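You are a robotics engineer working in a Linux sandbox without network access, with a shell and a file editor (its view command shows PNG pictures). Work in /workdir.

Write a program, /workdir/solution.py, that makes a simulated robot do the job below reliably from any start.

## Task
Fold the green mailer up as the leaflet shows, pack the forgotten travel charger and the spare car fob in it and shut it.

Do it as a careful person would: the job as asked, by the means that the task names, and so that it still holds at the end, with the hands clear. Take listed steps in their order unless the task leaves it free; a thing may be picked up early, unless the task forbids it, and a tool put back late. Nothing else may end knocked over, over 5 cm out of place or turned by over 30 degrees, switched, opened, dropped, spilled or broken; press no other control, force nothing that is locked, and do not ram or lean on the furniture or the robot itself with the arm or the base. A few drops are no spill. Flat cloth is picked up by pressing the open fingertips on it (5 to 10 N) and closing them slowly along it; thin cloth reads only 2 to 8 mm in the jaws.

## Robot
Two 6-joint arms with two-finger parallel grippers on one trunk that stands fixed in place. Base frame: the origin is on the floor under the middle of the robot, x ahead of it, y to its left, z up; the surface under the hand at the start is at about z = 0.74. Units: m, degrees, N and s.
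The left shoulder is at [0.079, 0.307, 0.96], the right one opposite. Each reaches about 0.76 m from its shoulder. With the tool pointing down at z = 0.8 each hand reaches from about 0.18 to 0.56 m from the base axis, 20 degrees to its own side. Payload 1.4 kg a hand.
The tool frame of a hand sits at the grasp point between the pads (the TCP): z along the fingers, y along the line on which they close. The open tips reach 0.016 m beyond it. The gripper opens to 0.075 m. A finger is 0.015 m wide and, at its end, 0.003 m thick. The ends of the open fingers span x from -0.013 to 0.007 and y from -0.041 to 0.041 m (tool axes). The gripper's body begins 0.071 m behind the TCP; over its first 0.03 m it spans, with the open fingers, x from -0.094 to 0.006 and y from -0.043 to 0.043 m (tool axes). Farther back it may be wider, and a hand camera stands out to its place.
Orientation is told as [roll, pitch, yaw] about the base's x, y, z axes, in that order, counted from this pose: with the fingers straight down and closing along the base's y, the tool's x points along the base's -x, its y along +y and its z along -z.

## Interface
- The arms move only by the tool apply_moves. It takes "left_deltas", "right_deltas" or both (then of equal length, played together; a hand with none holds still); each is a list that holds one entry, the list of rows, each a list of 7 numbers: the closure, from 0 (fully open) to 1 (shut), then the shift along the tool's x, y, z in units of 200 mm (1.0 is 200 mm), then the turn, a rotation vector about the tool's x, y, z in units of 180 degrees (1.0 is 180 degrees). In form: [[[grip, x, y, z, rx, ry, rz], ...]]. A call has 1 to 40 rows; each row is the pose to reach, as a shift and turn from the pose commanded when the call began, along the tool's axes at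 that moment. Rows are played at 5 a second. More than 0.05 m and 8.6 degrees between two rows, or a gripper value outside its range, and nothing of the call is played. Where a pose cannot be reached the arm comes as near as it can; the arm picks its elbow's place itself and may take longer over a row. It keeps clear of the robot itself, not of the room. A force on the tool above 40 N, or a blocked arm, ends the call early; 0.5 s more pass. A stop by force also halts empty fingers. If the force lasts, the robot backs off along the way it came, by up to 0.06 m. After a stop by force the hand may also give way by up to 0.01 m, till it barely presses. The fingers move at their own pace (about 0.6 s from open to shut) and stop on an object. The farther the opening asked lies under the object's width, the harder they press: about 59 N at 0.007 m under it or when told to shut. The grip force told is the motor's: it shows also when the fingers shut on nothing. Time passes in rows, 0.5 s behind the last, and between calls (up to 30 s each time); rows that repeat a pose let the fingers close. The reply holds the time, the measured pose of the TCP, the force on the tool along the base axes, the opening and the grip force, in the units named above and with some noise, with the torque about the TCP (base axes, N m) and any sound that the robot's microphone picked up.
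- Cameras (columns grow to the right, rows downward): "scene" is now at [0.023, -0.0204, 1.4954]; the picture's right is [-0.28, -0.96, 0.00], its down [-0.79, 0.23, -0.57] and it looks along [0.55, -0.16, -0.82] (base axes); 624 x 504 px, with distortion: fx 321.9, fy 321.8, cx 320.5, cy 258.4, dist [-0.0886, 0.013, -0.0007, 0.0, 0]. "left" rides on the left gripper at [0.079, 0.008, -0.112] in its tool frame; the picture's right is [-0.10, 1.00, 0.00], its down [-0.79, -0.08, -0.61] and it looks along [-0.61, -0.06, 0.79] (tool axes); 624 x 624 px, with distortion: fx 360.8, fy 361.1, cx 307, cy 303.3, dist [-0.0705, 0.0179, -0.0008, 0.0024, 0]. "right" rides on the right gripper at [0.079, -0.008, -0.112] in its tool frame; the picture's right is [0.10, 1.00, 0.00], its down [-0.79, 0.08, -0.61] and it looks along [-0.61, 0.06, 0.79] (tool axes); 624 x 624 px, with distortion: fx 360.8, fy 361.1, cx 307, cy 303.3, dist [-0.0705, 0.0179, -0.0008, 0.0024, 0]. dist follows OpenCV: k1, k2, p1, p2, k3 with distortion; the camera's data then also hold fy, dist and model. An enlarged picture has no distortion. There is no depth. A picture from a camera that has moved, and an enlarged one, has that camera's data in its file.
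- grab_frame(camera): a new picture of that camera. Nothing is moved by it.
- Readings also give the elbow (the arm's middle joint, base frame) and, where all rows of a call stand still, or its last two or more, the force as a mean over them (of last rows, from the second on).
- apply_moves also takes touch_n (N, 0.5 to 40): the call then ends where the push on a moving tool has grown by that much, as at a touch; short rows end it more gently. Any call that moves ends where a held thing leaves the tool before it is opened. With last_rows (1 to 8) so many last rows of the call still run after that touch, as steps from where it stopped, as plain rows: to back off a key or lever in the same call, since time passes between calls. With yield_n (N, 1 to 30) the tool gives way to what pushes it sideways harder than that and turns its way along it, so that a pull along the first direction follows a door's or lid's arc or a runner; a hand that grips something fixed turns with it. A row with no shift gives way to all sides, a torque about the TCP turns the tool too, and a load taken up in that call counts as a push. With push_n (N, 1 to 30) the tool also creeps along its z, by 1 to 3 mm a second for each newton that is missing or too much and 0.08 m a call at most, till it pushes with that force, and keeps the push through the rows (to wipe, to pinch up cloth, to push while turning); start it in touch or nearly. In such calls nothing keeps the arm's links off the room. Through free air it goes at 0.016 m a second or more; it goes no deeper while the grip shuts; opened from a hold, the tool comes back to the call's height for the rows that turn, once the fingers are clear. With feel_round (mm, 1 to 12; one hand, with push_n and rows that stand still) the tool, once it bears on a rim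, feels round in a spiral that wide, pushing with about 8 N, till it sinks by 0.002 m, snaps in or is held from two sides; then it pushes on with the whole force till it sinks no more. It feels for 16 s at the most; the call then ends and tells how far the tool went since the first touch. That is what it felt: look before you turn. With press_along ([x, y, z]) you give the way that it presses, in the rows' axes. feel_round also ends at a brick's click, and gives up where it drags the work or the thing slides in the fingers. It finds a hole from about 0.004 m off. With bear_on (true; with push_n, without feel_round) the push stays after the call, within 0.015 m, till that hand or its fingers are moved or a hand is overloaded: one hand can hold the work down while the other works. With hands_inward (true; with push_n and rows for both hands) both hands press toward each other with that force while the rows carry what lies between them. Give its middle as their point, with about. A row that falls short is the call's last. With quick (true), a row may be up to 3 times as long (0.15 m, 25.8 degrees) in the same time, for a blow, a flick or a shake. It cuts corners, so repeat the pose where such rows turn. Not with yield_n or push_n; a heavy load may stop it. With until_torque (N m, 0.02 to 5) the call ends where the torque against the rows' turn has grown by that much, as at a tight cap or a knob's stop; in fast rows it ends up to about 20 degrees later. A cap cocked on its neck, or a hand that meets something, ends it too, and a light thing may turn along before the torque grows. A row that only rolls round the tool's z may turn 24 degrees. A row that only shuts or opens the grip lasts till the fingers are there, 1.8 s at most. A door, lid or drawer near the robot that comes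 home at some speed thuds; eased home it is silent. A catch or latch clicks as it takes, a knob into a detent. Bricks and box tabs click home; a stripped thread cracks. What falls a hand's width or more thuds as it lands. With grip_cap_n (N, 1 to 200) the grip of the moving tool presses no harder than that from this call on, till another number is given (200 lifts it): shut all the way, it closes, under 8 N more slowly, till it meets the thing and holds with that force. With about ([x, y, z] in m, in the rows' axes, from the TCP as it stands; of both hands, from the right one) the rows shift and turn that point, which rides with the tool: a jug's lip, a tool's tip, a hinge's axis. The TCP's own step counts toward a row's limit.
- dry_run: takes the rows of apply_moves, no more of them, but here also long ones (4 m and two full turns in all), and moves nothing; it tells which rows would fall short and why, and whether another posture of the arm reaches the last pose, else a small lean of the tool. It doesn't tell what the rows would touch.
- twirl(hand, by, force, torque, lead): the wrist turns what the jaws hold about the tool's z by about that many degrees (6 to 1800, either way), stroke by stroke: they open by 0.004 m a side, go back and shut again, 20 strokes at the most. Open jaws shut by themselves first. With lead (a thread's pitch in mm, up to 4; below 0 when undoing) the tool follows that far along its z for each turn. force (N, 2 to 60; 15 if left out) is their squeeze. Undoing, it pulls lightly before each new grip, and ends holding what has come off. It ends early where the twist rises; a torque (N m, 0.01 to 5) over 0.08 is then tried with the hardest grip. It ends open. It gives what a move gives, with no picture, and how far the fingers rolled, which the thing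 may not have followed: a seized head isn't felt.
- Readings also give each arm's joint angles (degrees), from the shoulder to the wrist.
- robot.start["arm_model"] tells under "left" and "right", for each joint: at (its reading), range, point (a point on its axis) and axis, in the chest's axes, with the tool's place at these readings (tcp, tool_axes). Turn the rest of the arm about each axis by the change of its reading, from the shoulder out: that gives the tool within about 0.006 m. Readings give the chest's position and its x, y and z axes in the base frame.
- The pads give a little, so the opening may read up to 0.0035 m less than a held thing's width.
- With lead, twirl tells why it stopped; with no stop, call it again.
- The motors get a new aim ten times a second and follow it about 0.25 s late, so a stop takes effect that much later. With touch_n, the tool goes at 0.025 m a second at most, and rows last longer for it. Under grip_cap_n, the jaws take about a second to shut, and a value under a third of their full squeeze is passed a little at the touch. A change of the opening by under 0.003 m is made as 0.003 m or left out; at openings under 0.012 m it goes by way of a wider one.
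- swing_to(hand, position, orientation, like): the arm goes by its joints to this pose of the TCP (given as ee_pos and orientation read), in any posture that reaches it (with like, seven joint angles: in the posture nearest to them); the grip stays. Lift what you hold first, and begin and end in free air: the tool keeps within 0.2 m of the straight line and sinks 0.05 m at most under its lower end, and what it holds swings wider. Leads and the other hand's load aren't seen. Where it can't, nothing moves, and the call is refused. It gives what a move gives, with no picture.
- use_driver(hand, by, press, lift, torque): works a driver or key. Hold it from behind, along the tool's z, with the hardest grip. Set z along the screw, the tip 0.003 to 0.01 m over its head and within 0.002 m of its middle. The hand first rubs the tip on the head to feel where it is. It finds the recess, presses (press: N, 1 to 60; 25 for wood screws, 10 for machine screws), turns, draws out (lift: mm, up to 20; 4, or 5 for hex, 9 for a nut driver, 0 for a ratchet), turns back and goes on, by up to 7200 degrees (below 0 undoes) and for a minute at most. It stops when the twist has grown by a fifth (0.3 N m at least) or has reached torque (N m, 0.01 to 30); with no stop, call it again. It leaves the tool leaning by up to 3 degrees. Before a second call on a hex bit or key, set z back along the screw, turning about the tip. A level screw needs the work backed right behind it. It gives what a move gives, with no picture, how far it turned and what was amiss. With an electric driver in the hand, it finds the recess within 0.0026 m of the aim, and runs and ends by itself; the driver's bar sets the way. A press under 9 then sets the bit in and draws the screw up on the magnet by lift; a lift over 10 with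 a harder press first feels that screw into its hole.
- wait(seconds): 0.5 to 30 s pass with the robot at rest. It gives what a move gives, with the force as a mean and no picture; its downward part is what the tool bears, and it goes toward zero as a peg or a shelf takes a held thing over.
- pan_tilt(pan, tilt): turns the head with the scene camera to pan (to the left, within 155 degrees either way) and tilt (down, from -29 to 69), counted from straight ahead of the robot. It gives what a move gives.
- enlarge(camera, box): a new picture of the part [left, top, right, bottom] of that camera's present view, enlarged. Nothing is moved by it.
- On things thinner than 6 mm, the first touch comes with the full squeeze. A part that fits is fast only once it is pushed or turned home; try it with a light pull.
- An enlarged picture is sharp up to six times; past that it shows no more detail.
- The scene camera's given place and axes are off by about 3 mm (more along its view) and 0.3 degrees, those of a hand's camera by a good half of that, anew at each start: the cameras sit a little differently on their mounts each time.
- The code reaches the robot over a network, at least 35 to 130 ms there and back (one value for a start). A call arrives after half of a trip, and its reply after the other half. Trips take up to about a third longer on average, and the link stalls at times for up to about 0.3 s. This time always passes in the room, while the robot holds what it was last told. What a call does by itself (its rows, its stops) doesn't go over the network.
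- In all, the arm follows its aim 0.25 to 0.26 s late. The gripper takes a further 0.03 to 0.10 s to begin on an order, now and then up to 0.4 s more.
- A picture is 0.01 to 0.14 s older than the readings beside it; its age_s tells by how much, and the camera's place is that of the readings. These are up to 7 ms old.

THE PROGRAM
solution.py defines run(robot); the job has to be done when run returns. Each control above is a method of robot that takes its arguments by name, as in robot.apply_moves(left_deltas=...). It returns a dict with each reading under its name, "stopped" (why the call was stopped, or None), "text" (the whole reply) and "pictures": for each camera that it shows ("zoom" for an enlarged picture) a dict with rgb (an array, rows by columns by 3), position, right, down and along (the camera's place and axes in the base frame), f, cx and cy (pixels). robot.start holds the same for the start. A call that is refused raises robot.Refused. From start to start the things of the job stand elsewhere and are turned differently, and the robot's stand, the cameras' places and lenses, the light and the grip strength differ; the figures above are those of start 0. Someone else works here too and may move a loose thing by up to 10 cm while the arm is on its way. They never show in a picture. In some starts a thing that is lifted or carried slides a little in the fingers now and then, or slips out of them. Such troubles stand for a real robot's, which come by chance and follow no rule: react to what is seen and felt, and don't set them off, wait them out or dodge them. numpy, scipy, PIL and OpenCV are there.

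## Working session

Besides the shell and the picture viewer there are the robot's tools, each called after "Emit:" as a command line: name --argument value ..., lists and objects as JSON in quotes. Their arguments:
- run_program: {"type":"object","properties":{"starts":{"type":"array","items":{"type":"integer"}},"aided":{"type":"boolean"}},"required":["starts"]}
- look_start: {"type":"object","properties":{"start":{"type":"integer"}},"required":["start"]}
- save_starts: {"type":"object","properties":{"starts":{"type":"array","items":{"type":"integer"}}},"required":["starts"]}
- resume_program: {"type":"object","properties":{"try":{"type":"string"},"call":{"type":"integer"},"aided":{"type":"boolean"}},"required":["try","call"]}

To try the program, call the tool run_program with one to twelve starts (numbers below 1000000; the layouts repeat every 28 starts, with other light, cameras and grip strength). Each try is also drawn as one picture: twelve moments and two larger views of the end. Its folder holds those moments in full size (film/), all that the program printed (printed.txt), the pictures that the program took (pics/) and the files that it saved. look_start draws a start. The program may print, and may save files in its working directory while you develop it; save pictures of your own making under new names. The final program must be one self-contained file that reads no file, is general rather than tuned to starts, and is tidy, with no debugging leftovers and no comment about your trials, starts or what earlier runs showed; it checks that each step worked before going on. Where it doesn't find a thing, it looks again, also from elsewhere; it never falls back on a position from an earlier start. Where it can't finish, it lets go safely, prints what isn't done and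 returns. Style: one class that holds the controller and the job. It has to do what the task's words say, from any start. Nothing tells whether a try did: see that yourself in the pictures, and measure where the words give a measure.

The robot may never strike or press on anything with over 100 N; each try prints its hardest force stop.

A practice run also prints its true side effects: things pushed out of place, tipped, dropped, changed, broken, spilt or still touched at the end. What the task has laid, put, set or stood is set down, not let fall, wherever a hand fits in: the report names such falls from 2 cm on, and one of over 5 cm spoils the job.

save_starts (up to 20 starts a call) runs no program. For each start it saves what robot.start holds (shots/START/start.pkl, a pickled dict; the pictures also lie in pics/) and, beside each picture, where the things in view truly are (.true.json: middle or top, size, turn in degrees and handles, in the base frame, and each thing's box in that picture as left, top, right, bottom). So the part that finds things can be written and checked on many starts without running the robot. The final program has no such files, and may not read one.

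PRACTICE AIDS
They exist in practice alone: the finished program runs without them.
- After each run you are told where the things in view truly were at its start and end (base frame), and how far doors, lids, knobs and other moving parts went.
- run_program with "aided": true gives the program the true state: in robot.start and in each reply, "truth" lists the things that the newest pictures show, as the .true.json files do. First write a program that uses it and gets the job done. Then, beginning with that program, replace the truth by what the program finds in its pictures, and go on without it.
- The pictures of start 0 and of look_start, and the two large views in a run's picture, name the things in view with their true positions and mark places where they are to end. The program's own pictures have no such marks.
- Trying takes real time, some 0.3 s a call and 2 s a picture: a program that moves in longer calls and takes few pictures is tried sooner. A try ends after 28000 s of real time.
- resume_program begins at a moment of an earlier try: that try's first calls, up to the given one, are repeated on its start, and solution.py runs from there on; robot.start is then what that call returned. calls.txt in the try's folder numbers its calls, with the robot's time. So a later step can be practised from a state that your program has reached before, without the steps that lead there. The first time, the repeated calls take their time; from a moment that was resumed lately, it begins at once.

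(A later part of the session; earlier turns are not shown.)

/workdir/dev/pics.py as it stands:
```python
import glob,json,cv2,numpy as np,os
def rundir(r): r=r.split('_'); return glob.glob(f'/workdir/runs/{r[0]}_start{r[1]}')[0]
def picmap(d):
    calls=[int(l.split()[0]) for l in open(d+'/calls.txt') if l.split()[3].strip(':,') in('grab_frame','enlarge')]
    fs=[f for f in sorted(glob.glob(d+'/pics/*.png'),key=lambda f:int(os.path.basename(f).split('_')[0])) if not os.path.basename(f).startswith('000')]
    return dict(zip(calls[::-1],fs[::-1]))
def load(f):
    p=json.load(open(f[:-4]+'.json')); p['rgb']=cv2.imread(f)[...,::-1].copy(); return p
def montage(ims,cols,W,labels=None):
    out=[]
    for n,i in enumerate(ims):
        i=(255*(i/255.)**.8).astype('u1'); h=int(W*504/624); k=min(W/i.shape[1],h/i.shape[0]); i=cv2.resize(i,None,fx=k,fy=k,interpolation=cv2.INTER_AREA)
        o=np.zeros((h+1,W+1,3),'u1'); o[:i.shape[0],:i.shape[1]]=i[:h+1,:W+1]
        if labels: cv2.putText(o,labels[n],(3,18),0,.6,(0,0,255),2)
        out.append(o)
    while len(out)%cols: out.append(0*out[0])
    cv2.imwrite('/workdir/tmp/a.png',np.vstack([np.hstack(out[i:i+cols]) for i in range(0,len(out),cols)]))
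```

Emit:
run_program --starts '[4032,4034,4035,4036,4038,4040,4043,4045,4048,4055,4058,4059]'

```text
start 4032: the program ran to its end; ended at 748 s after 622 calls; force stops 1, the hardest at 40 N; side effects: none; picture: runs/070_start4032/film.png
truly, at the start (base frame, m): green mailer middle [0.416, -0.114, 0.741], turned -106.0 degrees; forgotten travel charger middle [0.556, 0.12, 0.75], turned 128.0 degrees; green mailer inside top [0.419, -0.115, 0.743], turned -106.0 degrees; spare car fob middle [0.625, -0.394, 0.748], turned 17.0 degrees; green mailer right inner wall middle [0.36, -0.309, 0.741], turned to 0.0 degrees (shut 90.0, open 0.0); green mailer right wall top middle [0.37, -0.274, 0.741], turned to 0.0 degrees (shut 90.0, open 0.0); green mailer left inner wall middle [0.471, 0.081, 0.741], turned to 0.0 degrees (shut 90.0, open 0.0); green mailer right outer wall middle [0.38, -0.239, 0.741], turned to -0.0 degrees (shut 90.0, open 0.0); green mailer left front ear middle [0.362, 0.025, 0.741], turned to -0.0 degrees (shut 90.0, open 0.0); green mailer right front ear middle [0.297, -0.203, 0.741], turned to -0.0 degrees (shut 90.0, open 0.0); green mailer right back ear middle [0.469, -0.253, 0.741], turned to 0.0 degrees (shut 90.0, open 0.0); green mailer left wall top middle [0.461, 0.047, 0.741], turned to 0.0 degrees (shut 90.0, open 0.0)
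truly, at the end (base frame, m): green mailer middle [0.383, 0.003, 0.741], turned -95.0 degrees; forgotten travel charger middle [0.387, 0.034, 0.753], turned 174.0 degrees; green mailer left wall top middle [0.391, 0.096, 0.809], turned to 89.8 degrees (shut 90.0, open 0.0); green mailer right wall top middle [0.375, -0.09, 0.809], turned to 89.9 degrees (shut 90.0, open 0.0); green mailer left front ear middle [0.359, 0.099, 0.774], turned to 89.5 degrees (shut 90.0, open 0.0); green mailer left outer wall middle [0.391, 0.099, 0.775], turned to 89.6 degrees (shut 90.0, open 0.0); green mailer right outer wall middle [0.374, -0.093, 0.775], turned to 89.6 degrees (shut 90.0, open 0.0); green mailer right front ear middle [0.342, -0.087, 0.774], turned to 89.5 degrees (shut 90.0, open 0.0); green mailer left inner wall middle [0.391, 0.092, 0.776], turned to 89.6 degrees (shut 90.0, open 0.0); green mailer right inner wall middle [0.375, -0.086, 0.776], turned to 89.5 degrees (shut 90.0, open 0.0); green mailer left lid wing middle [0.391, 0.086, 0.781], turned to 94.2 degrees (shut 90.0, open 0.0)
truly, parts that move: green mailer right inner wall turns from 90 (shut) to 0 (open) degrees: 0 at the start, -0.1 to 107.8 on the way, 89.5 at the end; green mailer right wall top turns from 90 (shut) to 0 (open) degrees: 0 at the start, -0.2 to 98.8 on the way, 89.9 at the end; green mailer left inner wall turns from 90 (shut) to 0 (open) degrees: 0 at the start, 0 to 110.8 on the way, 89.6 at the end; green mailer right outer wall turns from 90 (shut) to 0 (open) degrees: -0 at the start, -0.1 to 90.4 on the way, 89.6 at the end; green mailer left front ear turns from 90 (shut) to 0 (open) degrees: -0 at the start, -9.5 to 147.2 on the way, 89.5 at the end; green mailer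 right front ear turns from 90 (shut) to 0 (open) degrees: -0 at the start, -9.5 to 151.3 on the way, 89.5 at the end; green mailer right back ear turns from 90 (shut) to 0 (open) degrees: 0 at the start, -7.8 to 160 on the way, 89.5 at the end; green mailer left wall top turns from 90 (shut) to 0 (open) degrees: 0 at the start, -0.1 to 90.9 on the way, 89.8 at the end
kink the front wall: a move was cut short: stopped in row 5 (left hand): the force on the tool passed its limit at 40 N (the readings are from after the stop); the commanded pose is now the measured one
The mailer is folded, packed and shut.

start 4034: the program ran to its end; ended at 648 s after 567 calls; force stops 0; side effects: none; picture: runs/070_start4034/film.png
truly, at the start (base frame, m): green mailer middle [0.442, -0.286, 0.741], turned 2.0 degrees; forgotten travel charger middle [0.364, 0.239, 0.75], turned -120.0 degrees; green mailer inside top [0.442, -0.282, 0.743], turned 2.0 degrees; spare car fob middle [0.404, -0.559, 0.748], turned 173.0 degrees; green mailer left front ear middle [0.327, -0.381, 0.741], turned to -0.0 degrees (shut 90.0, open 0.0); green mailer left inner wall middle [0.239, -0.295, 0.741], turned to 0.0 degrees (shut 90.0, open 0.0); green mailer left wall top middle [0.275, -0.293, 0.741], turned to 0.0 degrees (shut 90.0, open 0.0); green mailer left outer wall middle [0.312, -0.292, 0.741], turned to -0.0 degrees (shut 90.0, open 0.0); green mailer front wall middle [0.446, -0.377, 0.741], turned to 0.0 degrees (shut 90.0, open 0.0); green mailer tuck flap middle [0.431, -0.02, 0.741], turned to -0.0 degrees (shut 90.0, open 0.0)
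truly, at the end (base frame, m): green mailer middle [0.404, -0.004, 0.741], turned -95.0 degrees; forgotten travel charger middle [0.406, 0.03, 0.753], turned 175.0 degrees; green mailer right wall top middle [0.396, -0.097, 0.809], turned to 90.1 degrees (shut 90.0, open 0.0); green mailer right front ear middle [0.363, -0.094, 0.774], turned to 89.5 degrees (shut 90.0, open 0.0); green mailer right outer wall middle [0.395, -0.1, 0.775], turned to 89.6 degrees (shut 90.0, open 0.0); green mailer left wall top middle [0.413, 0.089, 0.809], turned to 90.0 degrees (shut 90.0, open 0.0); green mailer left front ear middle [0.38, 0.092, 0.774], turned to 89.5 degrees (shut 90.0, open 0.0); green mailer right inner wall middle [0.396, -0.093, 0.776], turned to 89.3 degrees (shut 90.0, open 0.0); green mailer right lid wing middle [0.398, -0.088, 0.781], turned to 92.2 degrees (shut 90.0, open 0.0)
truly, parts that move: green mailer left front ear turns from 90 (shut) to 0 (open) degrees: -0 at the start, -10.2 to 147.6 on the way, 89.5 at the end; green mailer left inner wall turns from 90 (shut) to 0 (open) degrees: 0 at the start, 0 to 101.2 on the way, 89.4 at the end; green mailer left wall top turns from 90 (shut) to 0 (open) degrees: 0 at the start, 0 to 98.8 on the way, 90 at the end; green mailer left outer wall turns from 90 (shut) to 0 (open) degrees: -0 at the start, -0 to 90.4 on the way, 89.6 at the end; green mailer front wall turns from 90 (shut) to 0 (open) degrees: 0 at the start, 0 to 140 on the way, 89.2 at the end; green mailer tuck flap turns from 90 (shut) to 0 (open) degrees: -0 at the start, -0 to 124.2 on the way, 88.4 at the end; green mailer left back ear turns from 90 (shut) to 0 (open) degrees: 0 at the start, -9.4 to 161.6 on the way, 89.5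 at the end; green mailer right front ear turns from 90 (shut) to 0 (open) degrees: -0 at the start, -10.2 to 146.4 on the way, 89.5 at the end
The mailer is folded, packed and shut.

start 4035: the program ran to its end; ended at 728 s after 713 calls; force stops 0; side effects: none; picture: runs/070_start4035/film.png
truly, at the start (base frame, m): green mailer middle [0.445, -0.028, 0.741], turned -143.0 degrees; forgotten travel charger middle [0.351, 0.211, 0.75], turned -21.0 degrees; green mailer inside top [0.447, -0.031, 0.743], turned -143.0 degrees; spare car fob middle [0.343, -0.315, 0.748], turned -114.0 degrees; green mailer right back ear middle [0.404, -0.171, 0.741], turned to 0.0 degrees (shut 90.0, open 0.0); green mailer right wall top middle [0.312, -0.128, 0.741], turned to 0.0 degrees (shut 90.0, open 0.0); green mailer right outer wall middle [0.341, -0.106, 0.741], turned to -0.0 degrees (shut 90.0, open 0.0); green mailer right inner wall middle [0.283, -0.15, 0.741], turned to 0.0 degrees (shut 90.0, open 0.0); green mailer front wall middle [0.39, 0.045, 0.741], turned to 0.0 degrees (shut 90.0, open 0.0); green mailer right front ear middle [0.296, -0.027, 0.741], turned to -0.0 degrees (shut 90.0, open 0.0); green mailer right lid wing middle [0.466, -0.238, 0.741], turned to 0.0 degrees (shut 90.0, open 0.0); green mailer back wall middle [0.5, -0.101, 0.741], turned to -0.0 degrees (shut 90.0, open 0.0); green mailer left front ear middle [0.486, 0.115, 0.741], turned to -0.0 degrees (shut 90.0, open 0.0); green mailer lid middle [0.553, -0.172, 0.741], turned to -0.0 degrees (shut 90.0, open 0.0); green mailer left outer wall middle [0.549, 0.05, 0.741], turned to -0.0 degrees (shut 90.0, open 0.0); green mailer tuck flap middle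 [0.605, -0.241, 0.741], turned to -0.0 degrees (shut 90.0, open 0.0)
truly, at the end (base frame, m): green mailer middle [0.378, -0.001, 0.741], turned -96.0 degrees; forgotten travel charger middle [0.381, 0.032, 0.753], turned -7.0 degrees; green mailer left wall top middle [0.389, 0.091, 0.809], turned to 89.5 degrees (shut 90.0, open 0.0); green mailer left front ear middle [0.357, 0.095, 0.774], turned to 89.5 degrees (shut 90.0, open 0.0); green mailer right wall top middle [0.368, -0.094, 0.809], turned to 90.1 degrees (shut 90.0, open 0.0); green mailer left outer wall middle [0.389, 0.094, 0.775], turned to 89.6 degrees (shut 90.0, open 0.0); green mailer right outer wall middle [0.368, -0.097, 0.775], turned to 89.6 degrees (shut 90.0, open 0.0); green mailer right front ear middle [0.336, -0.091, 0.774], turned to 89.5 degrees (shut 90.0, open 0.0); green mailer left inner wall middle [0.388, 0.087, 0.776], turned to 89.8 degrees (shut 90.0, open 0.0); green mailer left lid wing middle [0.389, 0.081, 0.781], turned to 94.1 degrees (shut 90.0, open 0.0); green mailer right inner wall middle [0.369, -0.09, 0.776], turned to 89.3 degrees (shut 90.0, open 0.0); green mailer right lid wing middle [0.37, -0.085, 0.781], turned to 92.1 degrees (shut 90.0, open 0.0)
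truly, parts that move: green mailer right back ear turns from 90 (shut) to 0 (open) degrees: 0 at the start, -7.2 to 157 on the way, 89.5 at the end; green mailer right wall top turns from 90 (shut) to 0 (open) degrees: 0 at the start, 0 to 98.4 on the way, 90.1 at the end; green mailer right outer wall turns from 90 (shut) to 0 (open) degrees: -0 at the start, -0 to 90.4 on the way, 89.6 at the end; green mailer right inner wall turns from 90 (shut) to 0 (open) degrees: 0 at the start, 0 to 111.3 on the way, 89.3 at the end; green mailer front wall turns from 90 (shut) to 0 (open) degrees: 0 at the start, 0 to 140.3 on the way, 89.3 at the end; green mailer right front ear turns from 90 (shut) to 0 (open) degrees: -0 at the start, -11 to 148.8 on the way, 89.5 at the end; green mailer right lid wing turns from 90 (shut) to 0 (open) degrees: 0 at the start, 0 to 158.3 on the way, 92.1 at the end; green mailer back wall turns from 90 (shut) to 0 (open) degrees: -0 at the start, -0 to 138.5 on the way, 91.1 at the end
clear the charger out of the way: the charger is no longer where it was seen
clear the charger out of the way: the charger is no longer where it was seen
clear the charger out of the way: the charger is no longer where it was seen
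clear the charger out of the way: the charger is no longer where it was seen
The mailer is folded, packed and shut.

start 4036: the program ran to its end; ended at 710 s after 641 calls; force stops 0; side effects: none; picture: runs/070_start4036/film.png
truly, at the start (base frame, m): green mailer middle [0.38, -0.023, 0.741], turned -94.0 degrees; forgotten travel charger middle [0.517, 0.191, 0.75], turned -83.0 degrees; green mailer inside top [0.384, -0.023, 0.743], turned -94.0 degrees; spare car fob middle [0.415, -0.405, 0.748], turned -149.0 degrees; green mailer right wall top middle [0.37, -0.19, 0.741], turned to 0.0 degrees (shut 90.0, open 0.0); green mailer right inner wall middle [0.367, -0.226, 0.741], turned to 0.0 degrees (shut 90.0, open 0.0); green mailer right outer wall middle [0.372, -0.153, 0.741], turned to -0.0 degrees (shut 90.0, open 0.0); green mailer right front ear middle [0.283, -0.136, 0.741], turned to -0.0 degrees (shut 90.0, open 0.0); green mailer right back ear middle [0.462, -0.147, 0.741], turned to 0.0 degrees (shut 90.0, open 0.0); green mailer front wall middle [0.29, -0.017, 0.741], turned to 0.0 degrees (shut 90.0, open 0.0); green mailer back wall middle [0.471, -0.029, 0.741], turned to -0.0 degrees (shut 90.0, open 0.0); green mailer right lid wing middle [0.553, -0.144, 0.741], turned to 0.0 degrees (shut 90.0, open 0.0); green mailer lid middle [0.56, -0.035, 0.741], turned to -0.0 degrees (shut 90.0, open 0.0); green mailer left inner wall middle [0.393, 0.18, 0.741], turned to 0.0 degrees (shut 90.0, open 0.0); green mailer left front ear middle [0.298, 0.101, 0.741], turned to -0.0 degrees (shut 90.0, open 0.0); green mailer left outer wall middle [0.388, 0.107, 0.741], turned to -0.0 degrees (shut 90.0, open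 0.0)
truly, at the end (base frame, m): green mailer middle [0.395, -0.004, 0.741], turned -97.0 degrees; forgotten travel charger middle [0.399, 0.027, 0.753], turned -6.0 degrees; green mailer right wall top middle [0.383, -0.096, 0.809], turned to 90.3 degrees (shut 90.0, open 0.0); green mailer right outer wall middle [0.383, -0.1, 0.775], turned to 89.6 degrees (shut 90.0, open 0.0); green mailer right front ear middle [0.351, -0.092, 0.774], turned to 89.5 degrees (shut 90.0, open 0.0); green mailer left wall top middle [0.406, 0.089, 0.809], turned to 89.2 degrees (shut 90.0, open 0.0); green mailer left front ear middle [0.374, 0.093, 0.774], turned to 89.5 degrees (shut 90.0, open 0.0); green mailer right inner wall middle [0.384, -0.092, 0.776], turned to 89.1 degrees (shut 90.0, open 0.0); green mailer right lid wing middle [0.385, -0.086, 0.781], turned to 94.2 degrees (shut 90.0, open 0.0)
truly, parts that move: green mailer right wall top turns from 90 (shut) to 0 (open) degrees: 0 at the start, -0.1 to 98.1 on the way, 90.3 at the end; green mailer right inner wall turns from 90 (shut) to 0 (open) degrees: 0 at the start, -0.1 to 108.4 on the way, 89.1 at the end; green mailer right outer wall turns from 90 (shut) to 0 (open) degrees: -0 at the start, -0 to 90.4 on the way, 89.6 at the end; green mailer right front ear turns from 90 (shut) to 0 (open) degrees: -0 at the start, -7.2 to 148.5 on the way, 89.5 at the end; green mailer right back ear turns from 90 (shut) to 0 (open) degrees: 0 at the start, -9.3 to 160.7 on the way, 89.5 at the end; green mailer front wall turns from 90 (shut) to 0 (open) degrees: 0 at the start, -0.2 to 138.5 on the way, 89.3 at the end; green mailer back wall turns from 90 (shut) to 0 (open) degrees: -0 at the start, -0.1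 to 139.5 on the way, 91.1 at the end; green mailer right lid wing turns from 90 (shut) to 0 (open) degrees: 0 at the start, 0 to 163.6 on the way, 94.2 at the end
The mailer is folded, packed and shut.

start 4038: the program ran to its end; ended at 651 s after 595 calls; force stops 0; side effects: none; picture: runs/070_start4038/film.png
truly, at the start (base frame, m): green mailer middle [0.35, -0.047, 0.741], turned -65.0 degrees; forgotten travel charger middle [0.349, 0.271, 0.75], turned -80.0 degrees; green mailer inside top [0.353, -0.045, 0.743], turned -65.0 degrees; spare car fob middle [0.49, -0.38, 0.748], turned 46.0 degrees; green mailer left outer wall middle [0.296, 0.071, 0.741], turned to -0.0 degrees (shut 90.0, open 0.0); green mailer left wall top middle [0.28, 0.105, 0.741], turned to 0.0 degrees (shut 90.0, open 0.0); green mailer left back ear middle [0.382, 0.098, 0.741], turned to 0.0 degrees (shut 90.0, open 0.0); green mailer left inner wall middle [0.265, 0.138, 0.741], turned to 0.0 degrees (shut 90.0, open 0.0); green mailer left front ear middle [0.219, 0.023, 0.741], turned to -0.0 degrees (shut 90.0, open 0.0); green mailer back wall middle [0.433, -0.009, 0.741], turned to -0.0 degrees (shut 90.0, open 0.0); green mailer left lid wing middle [0.468, 0.128, 0.741], turned to 0.0 degrees (shut 90.0, open 0.0); green mailer front wall middle [0.267, -0.085, 0.741], turned to 0.0 degrees (shut 90.0, open 0.0); green mailer lid middle [0.514, 0.028, 0.741], turned to -0.0 degrees (shut 90.0, open 0.0); green mailer right back ear middle [0.481, -0.117, 0.741], turned to 0.0 degrees (shut 90.0, open 0.0); green mailer right outer wall middle [0.404, -0.165, 0.741], turned to -0.0 degrees (shut 90.0, open 0.0); green mailer right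 front ear middle [0.318, -0.192, 0.741], turned to -0.0 degrees (shut 90.0, open 0.0)
truly, at the end (base frame, m): green mailer middle [0.411, 0.001, 0.741], turned -93.0 degrees; forgotten travel charger middle [0.417, 0.033, 0.753], turned -4.0 degrees; green mailer right wall top middle [0.406, -0.092, 0.809], turned to 89.6 degrees (shut 90.0, open 0.0); green mailer left wall top middle [0.417, 0.094, 0.809], turned to 90.1 degrees (shut 90.0, open 0.0); green mailer right front ear middle [0.374, -0.09, 0.774], turned to 89.5 degrees (shut 90.0, open 0.0); green mailer left front ear middle [0.385, 0.096, 0.774], turned to 89.5 degrees (shut 90.0, open 0.0); green mailer right outer wall middle [0.406, -0.096, 0.775], turned to 89.6 degrees (shut 90.0, open 0.0)
truly, parts that move: green mailer left outer wall turns from 90 (shut) to 0 (open) degrees: -0 at the start, -0 to 90.4 on the way, 89.6 at the end; green mailer left wall top turns from 90 (shut) to 0 (open) degrees: 0 at the start, -0.1 to 98.1 on the way, 90.1 at the end; green mailer left back ear turns from 90 (shut) to 0 (open) degrees: 0 at the start, -6.1 to 157.6 on the way, 89.5 at the end; green mailer left inner wall turns from 90 (shut) to 0 (open) degrees: 0 at the start, 0 to 110.3 on the way, 89.3 at the end; green mailer left front ear turns from 90 (shut) to 0 (open) degrees: -0 at the start, -9.6 to 148.9 on the way, 89.5 at the end; green mailer back wall turns from 90 (shut) to 0 (open) degrees: -0 at the start, -0.1 to 138 on the way, 91.1 at the end; green mailer left lid wing turns from 90 (shut) to 0 (open) degrees: 0 at the start, 0 to 160.4 on the way, 93.6 at the end; green mailer front wall turns from 90 (shut) to 0 (open) degrees: 0 at the start, 0 to 139.7 on the way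, 89.2 at the end
The mailer is folded, packed and shut.

start 4040: the program ran to its end; ended at 717 s after 630 calls; force stops 0; side effects: none; picture: runs/070_start4040/film.png
truly, at the start (base frame, m): green mailer middle [0.495, 0.031, 0.741], turned -128.0 degrees; forgotten travel charger middle [0.497, 0.375, 0.75], turned 22.0 degrees; green mailer inside top [0.499, 0.029, 0.743], turned -128.0 degrees; spare car fob middle [0.503, -0.245, 0.748], turned 43.0 degrees; green mailer right inner wall middle [0.369, -0.128, 0.741], turned to 0.0 degrees (shut 90.0, open 0.0); green mailer right wall top middle [0.392, -0.099, 0.741], turned to -0.0 degrees (shut 90.0, open 0.0)
truly, at the end (base frame, m): green mailer middle [0.383, -0.008, 0.741], turned -95.0 degrees; forgotten travel charger middle [0.383, 0.026, 0.753], turned -5.0 degrees; green mailer right wall top middle [0.375, -0.1, 0.809], turned to 90.2 degrees (shut 90.0, open 0.0); green mailer right outer wall middle [0.375, -0.104, 0.775], turned to 89.6 degrees (shut 90.0, open 0.0); green mailer right front ear middle [0.343, -0.097, 0.774], turned to 89.5 degrees (shut 90.0, open 0.0); green mailer left wall top middle [0.392, 0.085, 0.809], turned to 89.7 degrees (shut 90.0, open 0.0); green mailer left front ear middle [0.36, 0.088, 0.774], turned to 89.5 degrees (shut 90.0, open 0.0); green mailer right inner wall middle [0.375, -0.097, 0.776], turned to 89.2 degrees (shut 90.0, open 0.0); green mailer right lid wing middle [0.377, -0.091, 0.781], turned to 93.9 degrees (shut 90.0, open 0.0); green mailer left outer wall middle [0.392, 0.089, 0.775], turned to 89.6 degrees (shut 90.0, open 0.0)
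truly, parts that move: green mailer right inner wall turns from 90 (shut) to 0 (open) degrees: 0 at the start, 0 to 103.5 on the way, 89.2 at the end; green mailer right wall top turns from 90 (shut) to 0 (open) degrees: -0 at the start, -0 to 99 on the way, 90.2 at the end; green mailer left front ear turns from 90 (shut) to 0 (open) degrees: -0 at the start, -5.7 to 146.6 on the way, 89.5 at the end; green mailer right outer wall turns from 90 (shut) to 0 (open) degrees: -0 at the start, -0.6 to 90.4 on the way, 89.6 at the end; green mailer front wall turns from 90 (shut) to 0 (open) degrees: 0 at the start, 0 to 137.7 on the way, 89.3 at the end; green mailer right back ear turns from 90 (shut) to 0 (open) degrees: 0 at the start, -7.7 to 160.2 on the way, 89.5 at the end; green mailer right front ear turns from 90 (shut) to 0 (open) degrees: -0 at the start, -5.7 to 150.5 on the way, 89.5 at the end; green mailer right lid wing turns from 90 (shut) to 0 (open) degrees: 0 at the start, -0.2 to 161.5 on the way, 93.9 at the end
clear the fob out of the way: a move was cut short: stopped in row 6 (right hand): the held thing left the tool; the commanded pose is now the measured one
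The mailer is folded, packed and shut.

start 4043: the program ran to its end; ended at 696 s after 655 calls; force stops 0; side effects: none; picture: runs/070_start4043/film.png
truly, at the start (base frame, m): green mailer middle [0.439, -0.16, 0.741], turned -8.0 degrees; forgotten travel charger middle [0.406, 0.252, 0.75], turned 158.0 degrees; green mailer inside top [0.439, -0.156, 0.743], turned -8.0 degrees; spare car fob middle [0.465, -0.537, 0.748], turned -128.0 degrees; green mailer left front ear middle [0.309, -0.233, 0.741], turned to -0.0 degrees (shut 90.0, open 0.0); green mailer left lid wing middle [0.355, 0.034, 0.741], turned to 0.0 degrees (shut 90.0, open 0.0); green mailer left outer wall middle [0.31, -0.142, 0.741], turned to -0.0 degrees (shut 90.0, open 0.0); green mailer left back ear middle [0.334, -0.055, 0.741], turned to 0.0 degrees (shut 90.0, open 0.0); green mailer front wall middle [0.426, -0.25, 0.741], turned to 0.0 degrees (shut 90.0, open 0.0); green mailer left wall top middle [0.274, -0.137, 0.741], turned to -0.0 degrees (shut 90.0, open 0.0); green mailer left inner wall middle [0.238, -0.132, 0.741], turned to -0.0 degrees (shut 90.0, open 0.0); green mailer lid middle [0.464, 0.018, 0.741], turned to -0.0 degrees (shut 90.0, open 0.0); green mailer back wall middle [0.452, -0.07, 0.741], turned to -0.0 degrees (shut 90.0, open 0.0); green mailer tuck flap middle [0.476, 0.103, 0.741], turned to -0.0 degrees (shut 90.0, open 0.0); green mailer right front ear middle [0.544, -0.266, 0.741], turned to -0.0 degrees (shut 90.0, open 0.0); green mailer right outer wall middle [0.568, -0.179, 0.741], turned to -0.0 degrees (shut 90.0, open 0.0)
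truly, at the end (base frame, m): green mailer middle [0.403, -0.003, 0.741], turned -91.0 degrees; forgotten travel charger middle [0.406, 0.028, 0.753], turned 179.0 degrees; green mailer right wall top middle [0.402, -0.096, 0.809], turned to 89.6 degrees (shut 90.0, open 0.0); green mailer left wall top middle [0.405, 0.09, 0.809], turned to 90.3 degrees (shut 90.0, open 0.0); green mailer left front ear middle [0.372, 0.09, 0.774], turned to 89.5 degrees (shut 90.0, open 0.0); green mailer right front ear middle [0.369, -0.096, 0.774], turned to 89.5 degrees (shut 90.0, open 0.0); green mailer right outer wall middle [0.402, -0.1, 0.775], turned to 89.6 degrees (shut 90.0, open 0.0); green mailer left outer wall middle [0.405, 0.093, 0.775], turned to 89.6 degrees (shut 90.0, open 0.0)
truly, parts that move: green mailer left front ear turns from 90 (shut) to 0 (open) degrees: -0 at the start, -6.8 to 147.9 on the way, 89.5 at the end; green mailer left lid wing turns from 90 (shut) to 0 (open) degrees: 0 at the start, 0 to 163.3 on the way, 95.1 at the end; green mailer left outer wall turns from 90 (shut) to 0 (open) degrees: -0 at the start, -0 to 90.4 on the way, 89.6 at the end; green mailer left back ear turns from 90 (shut) to 0 (open) degrees: 0 at the start, -6.9 to 161.6 on the way, 89.5 at the end; green mailer front wall turns from 90 (shut) to 0 (open) degrees: 0 at the start, 0 to 138.3 on the way, 89.3 at the end; green mailer left wall top turns from 90 (shut) to 0 (open) degrees: -0 at the start, -0.1 to 98.1 on the way, 90.3 at the end; green mailer left inner wall turns from 90 (shut) to 0 (open) degrees: -0 at the start, -0 to 110.1 on the way, 89.1 at the end; green mailer lid turns from 90 (shut) to 0 (open) degrees: -0 at the start, -2.4 to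 91.3 on the way, 91.3 at the end
pack the fob: the fob is no longer where it was seen
pack the fob: the fob is no longer where it was seen
pack the fob: the fob is no longer where it was seen
The mailer is folded, packed and shut.

start 4045: the program ran to its end; ended at 501 s after 506 calls; force stops 0; side effects: none; picture: runs/070_start4045/film.png
truly, at the start (base frame, m): green mailer middle [0.448, 0.016, 0.741], turned -12.0 degrees; forgotten travel charger middle [0.268, 0.414, 0.75], turned -12.0 degrees; green mailer inside top [0.449, 0.02, 0.743], turned -12.0 degrees; spare car fob middle [0.528, -0.344, 0.748], turned -66.0 degrees; green mailer left back ear middle [0.35, 0.128, 0.741], turned to 0.0 degrees (shut 90.0, open 0.0); green mailer left wall top middle [0.284, 0.05, 0.741], turned to 0.0 degrees (shut 90.0, open 0.0); green mailer left lid wing middle [0.377, 0.215, 0.741], turned to 0.0 degrees (shut 90.0, open 0.0); green mailer left inner wall middle [0.249, 0.057, 0.741], turned to 0.0 degrees (shut 90.0, open 0.0); green mailer left outer wall middle [0.321, 0.043, 0.741], turned to -0.0 degrees (shut 90.0, open 0.0); green mailer back wall middle [0.466, 0.106, 0.741], turned to -0.0 degrees (shut 90.0, open 0.0); green mailer lid middle [0.484, 0.193, 0.741], turned to -0.0 degrees (shut 90.0, open 0.0); green mailer left front ear middle [0.314, -0.047, 0.741], turned to -0.0 degrees (shut 90.0, open 0.0); green mailer tuck flap middle [0.502, 0.277, 0.741], turned to -0.0 degrees (shut 90.0, open 0.0); green mailer front wall middle [0.43, -0.073, 0.741], turned to 0.0 degrees (shut 90.0, open 0.0); green mailer right back ear middle [0.582, 0.08, 0.741], turned to 0.0 degrees (shut 90.0, open 0.0); green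 mailer right lid wing middle [0.592, 0.171, 0.741], turned to 0.0 degrees (shut 90.0, open 0.0)
truly, at the end (base frame, m): green mailer middle [0.396, -0.003, 0.741], turned -89.0 degrees; forgotten travel charger middle [0.234, 0.326, 0.75], turned -9.0 degrees; green mailer inside top [0.4, -0.003, 0.743], turned -89.0 degrees; spare car fob middle [0.57, -0.342, 0.748], turned -2.0 degrees; green mailer left lid wing middle [0.452, 0.108, 0.865], turned to 1.2 degrees (shut 90.0, open 0.0); green mailer right lid wing middle [0.457, -0.112, 0.865], turned to 0.2 degrees (shut 90.0, open 0.0); green mailer left wall top middle [0.394, 0.09, 0.808], turned to 90.5 degrees (shut 90.0, open 0.0); green mailer right wall top middle [0.398, -0.096, 0.809], turned to 90.1 degrees (shut 90.0, open 0.0); green mailer right front ear middle [0.366, -0.097, 0.774], turned to 89.5 degrees (shut 90.0, open 0.0); green mailer left front ear middle [0.362, 0.09, 0.774], turned to 89.5 degrees (shut 90.0, open 0.0); green mailer left outer wall middle [0.394, 0.094, 0.775], turned to 89.6 degrees (shut 90.0, open 0.0); green mailer right outer wall middle [0.398, -0.099, 0.775], turned to 89.6 degrees (shut 90.0, open 0.0)
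truly, parts that move: green mailer left back ear turns from 90 (shut) to 0 (open) degrees: 0 at the start, -6.9 to 162.8 on the way, 89.5 at the end; green mailer left wall top turns from 90 (shut) to 0 (open) degrees: 0 at the start, 0 to 98.4 on the way, 90.5 at the end; green mailer left lid wing turns from 90 (shut) to 0 (open) degrees: 0 at the start, 0 to 2.7 on the way, 1.2 at the end; green mailer left inner wall turns from 90 (shut) to 0 (open) degrees: 0 at the start, 0 to 111.5 on the way, 88.8 at the end; green mailer left outer wall turns from 90 (shut) to 0 (open) degrees: -0 at the start, -0 to 90.4 on the way, 89.6 at the end; green mailer back wall turns from 90 (shut) to 0 (open) degrees: -0 at the start, -0 to 138.4 on the way, 90 at the end; green mailer lid turns from 90 (shut) to 0 (open) degrees: -0 at the start, -1.2 to 11.4 on the way, -0.9 at the end; green mailer left front ear turns from 90 (shut) to 0 (open) degrees: -0 at the start, -7.7 to 147.3 on the way, 89.5 at the end
pack the charger: the charger is no longer where it was seen
pack the charger: a pose on the way is out of reach
pack the charger: a pose on the way is out of reach
pack the charger: a pose on the way is out of reach
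pack the charger: a pose on the way is out of reach
Not done: pack the charger and all after it (it did not work in several tries).

start 4048: the program ran to its end; ended at 791 s after 738 calls; force stops 0; side effects: none; picture: runs/070_start4048/film.png
truly, at the start (base frame, m): green mailer middle [0.386, -0.129, 0.741], turned -84.0 degrees; forgotten travel charger middle [0.536, 0.246, 0.75], turned 26.0 degrees; green mailer inside top [0.39, -0.128, 0.743], turned -84.0 degrees; spare car fob middle [0.486, -0.43, 0.748], turned -79.0 degrees; green mailer right inner wall middle [0.407, -0.331, 0.741], turned to 0.0 degrees (shut 90.0, open 0.0); green mailer right front ear middle [0.309, -0.256, 0.741], turned to -0.0 degrees (shut 90.0, open 0.0); green mailer right wall top middle [0.404, -0.295, 0.741], turned to 0.0 degrees (shut 90.0, open 0.0); green mailer right outer wall middle [0.4, -0.258, 0.741], turned to -0.0 degrees (shut 90.0, open 0.0); green mailer left inner wall middle [0.365, 0.073, 0.741], turned to 0.0 degrees (shut 90.0, open 0.0)
truly, at the end (base frame, m): green mailer middle [0.375, 0.017, 0.741], turned -94.0 degrees; forgotten travel charger middle [0.376, 0.052, 0.753], turned -4.0 degrees; green mailer left wall top middle [0.382, 0.11, 0.809], turned to 89.3 degrees (shut 90.0, open 0.0); green mailer left front ear middle [0.35, 0.112, 0.774], turned to 89.5 degrees (shut 90.0, open 0.0); green mailer left outer wall middle [0.382, 0.113, 0.775], turned to 89.6 degrees (shut 90.0, open 0.0); green mailer left inner wall middle [0.382, 0.106, 0.776], turned to 90.1 degrees (shut 90.0, open 0.0); green mailer right wall top middle [0.368, -0.076, 0.809], turned to 89.3 degrees (shut 90.0, open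 0.0); green mailer left lid wing middle [0.382, 0.099, 0.781], turned to 94.9 degrees (shut 90.0, open 0.0); green mailer right outer wall middle [0.367, -0.08, 0.775], turned to 89.6 degrees (shut 90.0, open 0.0)
truly, parts that move: green mailer right inner wall turns from 90 (shut) to 0 (open) degrees: 0 at the start, 0 to 105.4 on the way, 90.1 at the end; green mailer right front ear turns from 90 (shut) to 0 (open) degrees: -0 at the start, -8.1 to 147.7 on the way, 89.5 at the end; green mailer right wall top turns from 90 (shut) to 0 (open) degrees: 0 at the start, 0 to 90.9 on the way, 89.3 at the end; green mailer right outer wall turns from 90 (shut) to 0 (open) degrees: -0 at the start, -0 to 91.1 on the way, 89.6 at the end; green mailer left inner wall turns from 90 (shut) to 0 (open) degrees: 0 at the start, 0 to 107.9 on the way, 90.1 at the end; green mailer right back ear turns from 90 (shut) to 0 (open) degrees: 0 at the start, -8.5 to 162.8 on the way, 89.5 at the end; green mailer front wall turns from 90 (shut) to 0 (open) degrees: 0 at the start, 0 to 138.9 on the way, 89.2 at the end; green mailer right lid wing turns from 90 (shut) to 0 (open) degrees: 0 at the start, 0 to 162.3 on the way, 94.4 at the end
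The mailer is folded, packed and shut.

start 4055: the program ran to its end; ended at 686 s after 605 calls; force stops 0; side effects: none; picture: runs/070_start4055/film.png
truly, at the start (base frame, m): green mailer middle [0.44, -0.071, 0.741], turned -104.0 degrees; forgotten travel charger middle [0.546, 0.236, 0.75], turned -45.0 degrees; green mailer inside top [0.444, -0.072, 0.743], turned -104.0 degrees; spare car fob middle [0.506, -0.339, 0.748], turned -145.0 degrees; green mailer left front ear middle [0.383, 0.066, 0.741], turned to -0.0 degrees (shut 90.0, open 0.0); green mailer front wall middle [0.352, -0.048, 0.741], turned to 0.0 degrees (shut 90.0, open 0.0); green mailer left outer wall middle [0.473, 0.055, 0.741], turned to -0.0 degrees (shut 90.0, open 0.0); green mailer left wall top middle [0.482, 0.091, 0.741], turned to 0.0 degrees (shut 90.0, open 0.0); green mailer left inner wall middle [0.491, 0.126, 0.741], turned to 0.0 degrees (shut 90.0, open 0.0); green mailer left back ear middle [0.557, 0.022, 0.741], turned to 0.0 degrees (shut 90.0, open 0.0); green mailer right front ear middle [0.324, -0.163, 0.741], turned to -0.0 degrees (shut 90.0, open 0.0); green mailer back wall middle [0.528, -0.094, 0.741], turned to -0.0 degrees (shut 90.0, open 0.0); green mailer right inner wall middle [0.39, -0.268, 0.741], turned to 0.0 degrees (shut 90.0, open 0.0); green mailer right outer wall middle [0.408, -0.197, 0.741], turned to -0.0 degrees (shut 90.0, open 0.0); green mailer right wall top middle [0.399, -0.233, 0.741], turned to 0.0 degrees (shut 90.0, open 0.0); green mailer left lid wing middle [0.642, -0.01, 0.741], turned to 0.0 degrees (shut 90.0, open 0.0)
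truly, at the end (base frame, m): green mailer middle [0.403, -0.008, 0.741], turned -93.0 degrees; forgotten travel charger middle [0.404, 0.022, 0.753], turned -3.0 degrees; green mailer right wall top middle [0.398, -0.101, 0.809], turned to 90.0 degrees (shut 90.0, open 0.0); green mailer right front ear middle [0.366, -0.1, 0.774], turned to 89.5 degrees (shut 90.0, open 0.0); green mailer right outer wall middle [0.398, -0.105, 0.775], turned to 89.6 degrees (shut 90.0, open 0.0); green mailer right inner wall middle [0.398, -0.098, 0.776], turned to 89.4 degrees (shut 90.0, open 0.0); green mailer left wall top middle [0.407, 0.085, 0.809], turned to 89.8 degrees (shut 90.0, open 0.0); green mailer right lid wing middle [0.4, -0.092, 0.781], turned to 92.9 degrees (shut 90.0, open 0.0); green mailer left front ear middle [0.375, 0.086, 0.774], turned to 89.5 degrees (shut 90.0, open 0.0)
truly, parts that move: green mailer left front ear turns from 90 (shut) to 0 (open) degrees: -0 at the start, -11.9 to 149.3 on the way, 89.5 at the end; green mailer front wall turns from 90 (shut) to 0 (open) degrees: 0 at the start, 0 to 140.7 on the way, 89.2 at the end; green mailer left outer wall turns from 90 (shut) to 0 (open) degrees: -0 at the start, -0 to 91 on the way, 89.6 at the end; green mailer left wall top turns from 90 (shut) to 0 (open) degrees: 0 at the start, -0.1 to 90.8 on the way, 89.8 at the end; green mailer left inner wall turns from 90 (shut) to 0 (open) degrees: 0 at the start, 0 to 110.2 on the way, 89.6 at the end; green mailer left back ear turns from 90 (shut) to 0 (open) degrees: 0 at the start, -5.6 to 167.1 on the way, 89.5 at the end; green mailer right front ear turns from 90 (shut) to 0 (open) degrees: -0 at the start, -11.9 to 150 on the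 way, 89.5 at the end; green mailer back wall turns from 90 (shut) to 0 (open) degrees: -0 at the start, -0 to 137.7 on the way, 91.1 at the end
The mailer is folded, packed and shut.

start 4058: the program ran to its end; ended at 646 s after 548 calls; force stops 0; side effects: none; picture: runs/070_start4058/film.png
truly, at the start (base frame, m): green mailer middle [0.391, 0.058, 0.741], turned -167.0 degrees; forgotten travel charger middle [0.384, 0.519, 0.75], turned 21.0 degrees; green mailer inside top [0.392, 0.054, 0.743], turned -167.0 degrees; spare car fob middle [0.504, -0.335, 0.748], turned 76.0 degrees; green mailer right front ear middle [0.256, 0.119, 0.741], turned to -0.0 degrees (shut 90.0, open 0.0); green mailer front wall middle [0.371, 0.146, 0.741], turned to 0.0 degrees (shut 90.0, open 0.0); green mailer right outer wall middle [0.264, 0.029, 0.741], turned to -0.0 degrees (shut 90.0, open 0.0); green mailer right wall top middle [0.228, 0.021, 0.741], turned to -0.0 degrees (shut 90.0, open 0.0); green mailer right inner wall middle [0.193, 0.014, 0.741], turned to -0.0 degrees (shut 90.0, open 0.0); green mailer left front ear middle [0.487, 0.171, 0.741], turned to -0.0 degrees (shut 90.0, open 0.0); green mailer right back ear middle [0.295, -0.056, 0.741], turned to 0.0 degrees (shut 90.0, open 0.0); green mailer back wall middle [0.411, -0.031, 0.741], turned to -0.0 degrees (shut 90.0, open 0.0); green mailer tuck flap middle [0.449, -0.202, 0.741], turned to -0.0 degrees (shut 90.0, open 0.0); green mailer left outer wall middle [0.518, 0.086, 0.741], turned to -0.0 degrees (shut 90.0, open 0.0); green mailer left wall top middle [0.554, 0.094, 0.741], turned to 0.0 degrees (shut 90.0, open 0.0); green mailer right lid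 wing middle [0.323, -0.143, 0.741], turned to 0.0 degrees (shut 90.0, open 0.0)
truly, at the end (base frame, m): green mailer middle [0.38, -0.004, 0.741], turned -94.0 degrees; forgotten travel charger middle [0.383, 0.031, 0.753], turned -3.0 degrees; green mailer right wall top middle [0.374, -0.097, 0.809], turned to 90.3 degrees (shut 90.0, open 0.0); green mailer left wall top middle [0.386, 0.089, 0.809], turned to 89.7 degrees (shut 90.0, open 0.0); green mailer right outer wall middle [0.374, -0.1, 0.775], turned to 89.6 degrees (shut 90.0, open 0.0); green mailer right front ear middle [0.342, -0.095, 0.774], turned to 89.5 degrees (shut 90.0, open 0.0); green mailer left front ear middle [0.353, 0.091, 0.774], turned to 89.5 degrees (shut 90.0, open 0.0); green mailer left outer wall middle [0.386, 0.093, 0.775], turned to 89.6 degrees (shut 90.0, open 0.0); green mailer right inner wall middle [0.374, -0.093, 0.776], turned to 89.1 degrees (shut 90.0, open 0.0); green mailer right lid wing middle [0.376, -0.087, 0.781], turned to 93.6 degrees (shut 90.0, open 0.0); green mailer left inner wall middle [0.385, 0.085, 0.776], turned to 89.7 degrees (shut 90.0, open 0.0)
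truly, parts that move: green mailer right front ear turns from 90 (shut) to 0 (open) degrees: -0 at the start, -9.3 to 148.8 on the way, 89.5 at the end; green mailer front wall turns from 90 (shut) to 0 (open) degrees: 0 at the start, 0 to 139.5 on the way, 89.3 at the end; green mailer right outer wall turns from 90 (shut) to 0 (open) degrees: -0 at the start, -0 to 90.4 on the way, 89.6 at the end; green mailer right wall top turns from 90 (shut) to 0 (open) degrees: -0 at the start, -0 to 98.7 on the way, 90.3 at the end; green mailer right inner wall turns from 90 (shut) to 0 (open) degrees: -0 at the start, -0 to 111.2 on the way, 89.1 at the end; green mailer left front ear turns from 90 (shut) to 0 (open) degrees: -0 at the start, -9.3 to 149.7 on the way, 89.5 at the end; green mailer right back ear turns from 90 (shut) to 0 (open) degrees: 0 at the start, -10.4 to 164.9 on the way, 89.5 at the end; green mailer back wall turns from 90 (shut) to 0 (open) degrees: -0 at the start, -0.1 to 140 on the way, 91.1 at the end
The mailer is folded, packed and shut.

start 4059: the program ran to its end; ended at 674 s after 613 calls; force stops 0; side effects: none; picture: runs/070_start4059/film.png
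truly, at the start (base frame, m): green mailer middle [0.369, -0.017, 0.741], turned -59.0 degrees; forgotten travel charger middle [0.37, 0.347, 0.75], turned 166.0 degrees; green mailer inside top [0.373, -0.015, 0.743], turned -59.0 degrees; spare car fob middle [0.57, -0.353, 0.748], turned -112.0 degrees; green mailer left back ear middle [0.385, 0.131, 0.741], turned to 0.0 degrees (shut 90.0, open 0.0); green mailer left wall top middle [0.284, 0.126, 0.741], turned to 0.0 degrees (shut 90.0, open 0.0); green mailer left inner wall middle [0.265, 0.157, 0.741], turned to 0.0 degrees (shut 90.0, open 0.0); green mailer left outer wall middle [0.303, 0.095, 0.741], turned to -0.0 degrees (shut 90.0, open 0.0); green mailer left lid wing middle [0.468, 0.17, 0.741], turned to 0.0 degrees (shut 90.0, open 0.0); green mailer back wall middle [0.448, 0.03, 0.741], turned to -0.0 degrees (shut 90.0, open 0.0); green mailer left front ear middle [0.232, 0.039, 0.741], turned to -0.0 degrees (shut 90.0, open 0.0); green mailer lid middle [0.524, 0.076, 0.741], turned to -0.0 degrees (shut 90.0, open 0.0); green mailer front wall middle [0.292, -0.064, 0.741], turned to 0.0 degrees (shut 90.0, open 0.0); green mailer tuck flap middle [0.598, 0.12, 0.741], turned to -0.0 degrees (shut 90.0, open 0.0); green mailer right back ear middle [0.507, -0.072, 0.741], turned to 0.0 degrees (shut 90.0, open 0.0); green mailer right lid wing middle [0.581, -0.018, 0.741], turned to 0.0 degrees (shut 90.0, open 0.0)
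truly, at the end (base frame, m): green mailer middle [0.386, 0.005, 0.741], turned -95.0 degrees; forgotten travel charger middle [0.39, 0.037, 0.753], turned 176.0 degrees; green mailer left wall top middle [0.393, 0.098, 0.809], turned to 89.9 degrees (shut 90.0, open 0.0); green mailer right wall top middle [0.378, -0.087, 0.809], turned to 89.3 degrees (shut 90.0, open 0.0); green mailer left front ear middle [0.361, 0.101, 0.774], turned to 89.5 degrees (shut 90.0, open 0.0); green mailer left outer wall middle [0.394, 0.102, 0.775], turned to 89.6 degrees (shut 90.0, open 0.0); green mailer right outer wall middle [0.378, -0.091, 0.775], turned to 89.6 degrees (shut 90.0, open 0.0); green mailer right front ear middle [0.346, -0.085, 0.774], turned to 89.5 degrees (shut 90.0, open 0.0); green mailer left inner wall middle [0.393, 0.095, 0.776], turned to 89.5 degrees (shut 90.0, open 0.0); green mailer right inner wall middle [0.379, -0.084, 0.776], turned to 90.1 degrees (shut 90.0, open 0.0)
truly, parts that move: green mailer left back ear turns from 90 (shut) to 0 (open) degrees: 0 at the start, -6.5 to 160.4 on the way, 89.5 at the end; green mailer left wall top turns from 90 (shut) to 0 (open) degrees: 0 at the start, 0 to 98.2 on the way, 89.9 at the end; green mailer left inner wall turns from 90 (shut) to 0 (open) degrees: 0 at the start, 0 to 110.5 on the way, 89.5 at the end; green mailer left outer wall turns from 90 (shut) to 0 (open) degrees: -0 at the start, -0 to 90.4 on the way, 89.6 at the end; green mailer left lid wing turns from 90 (shut) to 0 (open) degrees: 0 at the start, 0 to 161.8 on the way, 94.2 at the end; green mailer back wall turns from 90 (shut) to 0 (open) degrees: -0 at the start, -0.1 to 138.2 on the way, 91.1 at the end; green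 mailer left front ear turns from 90 (shut) to 0 (open) degrees: -0 at the start, -9.9 to 150.7 on the way, 89.5 at the end; green mailer lid turns from 90 (shut) to 0 (open) degrees: -0 at the start, -1.4 to 91.3 on the way, 91.2 at the end
pack the charger: the charger is no longer where it was seen
The mailer is folded, packed and shut.
```

```bash
cd /workdir; cat > tmp/j4.py <<'X'
import sys; sys.path[:0]=['/workdir','/workdir/dev','/workdir/tmp']
from pics import *
num=lambda f:int(os.path.basename(f).split('_')[0])
ims=[];L=[]
for a in sys.argv[3:]:
    r,cam,lo,hi=a.split(':')
    for f in sorted(glob.glob(rundir(r)+f'/pics/*_{cam}.png'),key=num):
        if int(lo)<=num(f)<=int(hi): ims.append(cv2.imread(f)[:400]); L.append(r[-4:]+':'+str(num(f)))
print(L); montage(ims,int(sys.argv[1]),int(sys.argv[2]),L)
X
python3 tmp/j4.py 6 310 070_4035:left:35:200 070_4043:right:380:560; ls runs/070_start4043/pics | grep png | awk -F_ '$1>380 && $1<560' | tr '\n' ' '
```

```text
['4035:47', '4035:51', '4035:82', '4035:86', '4035:117', '4035:121', '4035:152', '4035:156', '4035:187', '4035:190', '4043:446', '4043:449', '4043:475', '4043:478', '4043:504', '4043:530', '4043:533']
400_zoom.png 401_zoom.png 406_zoom.png 407_zoom.png 410_scene.png 411_zoom.png 415_left.png 418_left.png 425_zoom.png 434_zoom.png 435_zoom.png 436_zoom.png 437_zoom.png 441_scene.png 442_zoom.png 446_right.png 449_right.png 466_zoom.png 467_zoom.png 470_scene.png 471_zoom.png 475_right.png 478_right.png 495_zoom.png 496_zoom.png 499_scene.png 500_zoom.png 504_right.png 521_zoom.png 522_zoom.png 525_scene.png 526_zoom.png 530_right.png 533_right.png 540_zoom.png 549_zoom.png 550_zoom.png 551_zoom.png 559_zoom.png 
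```

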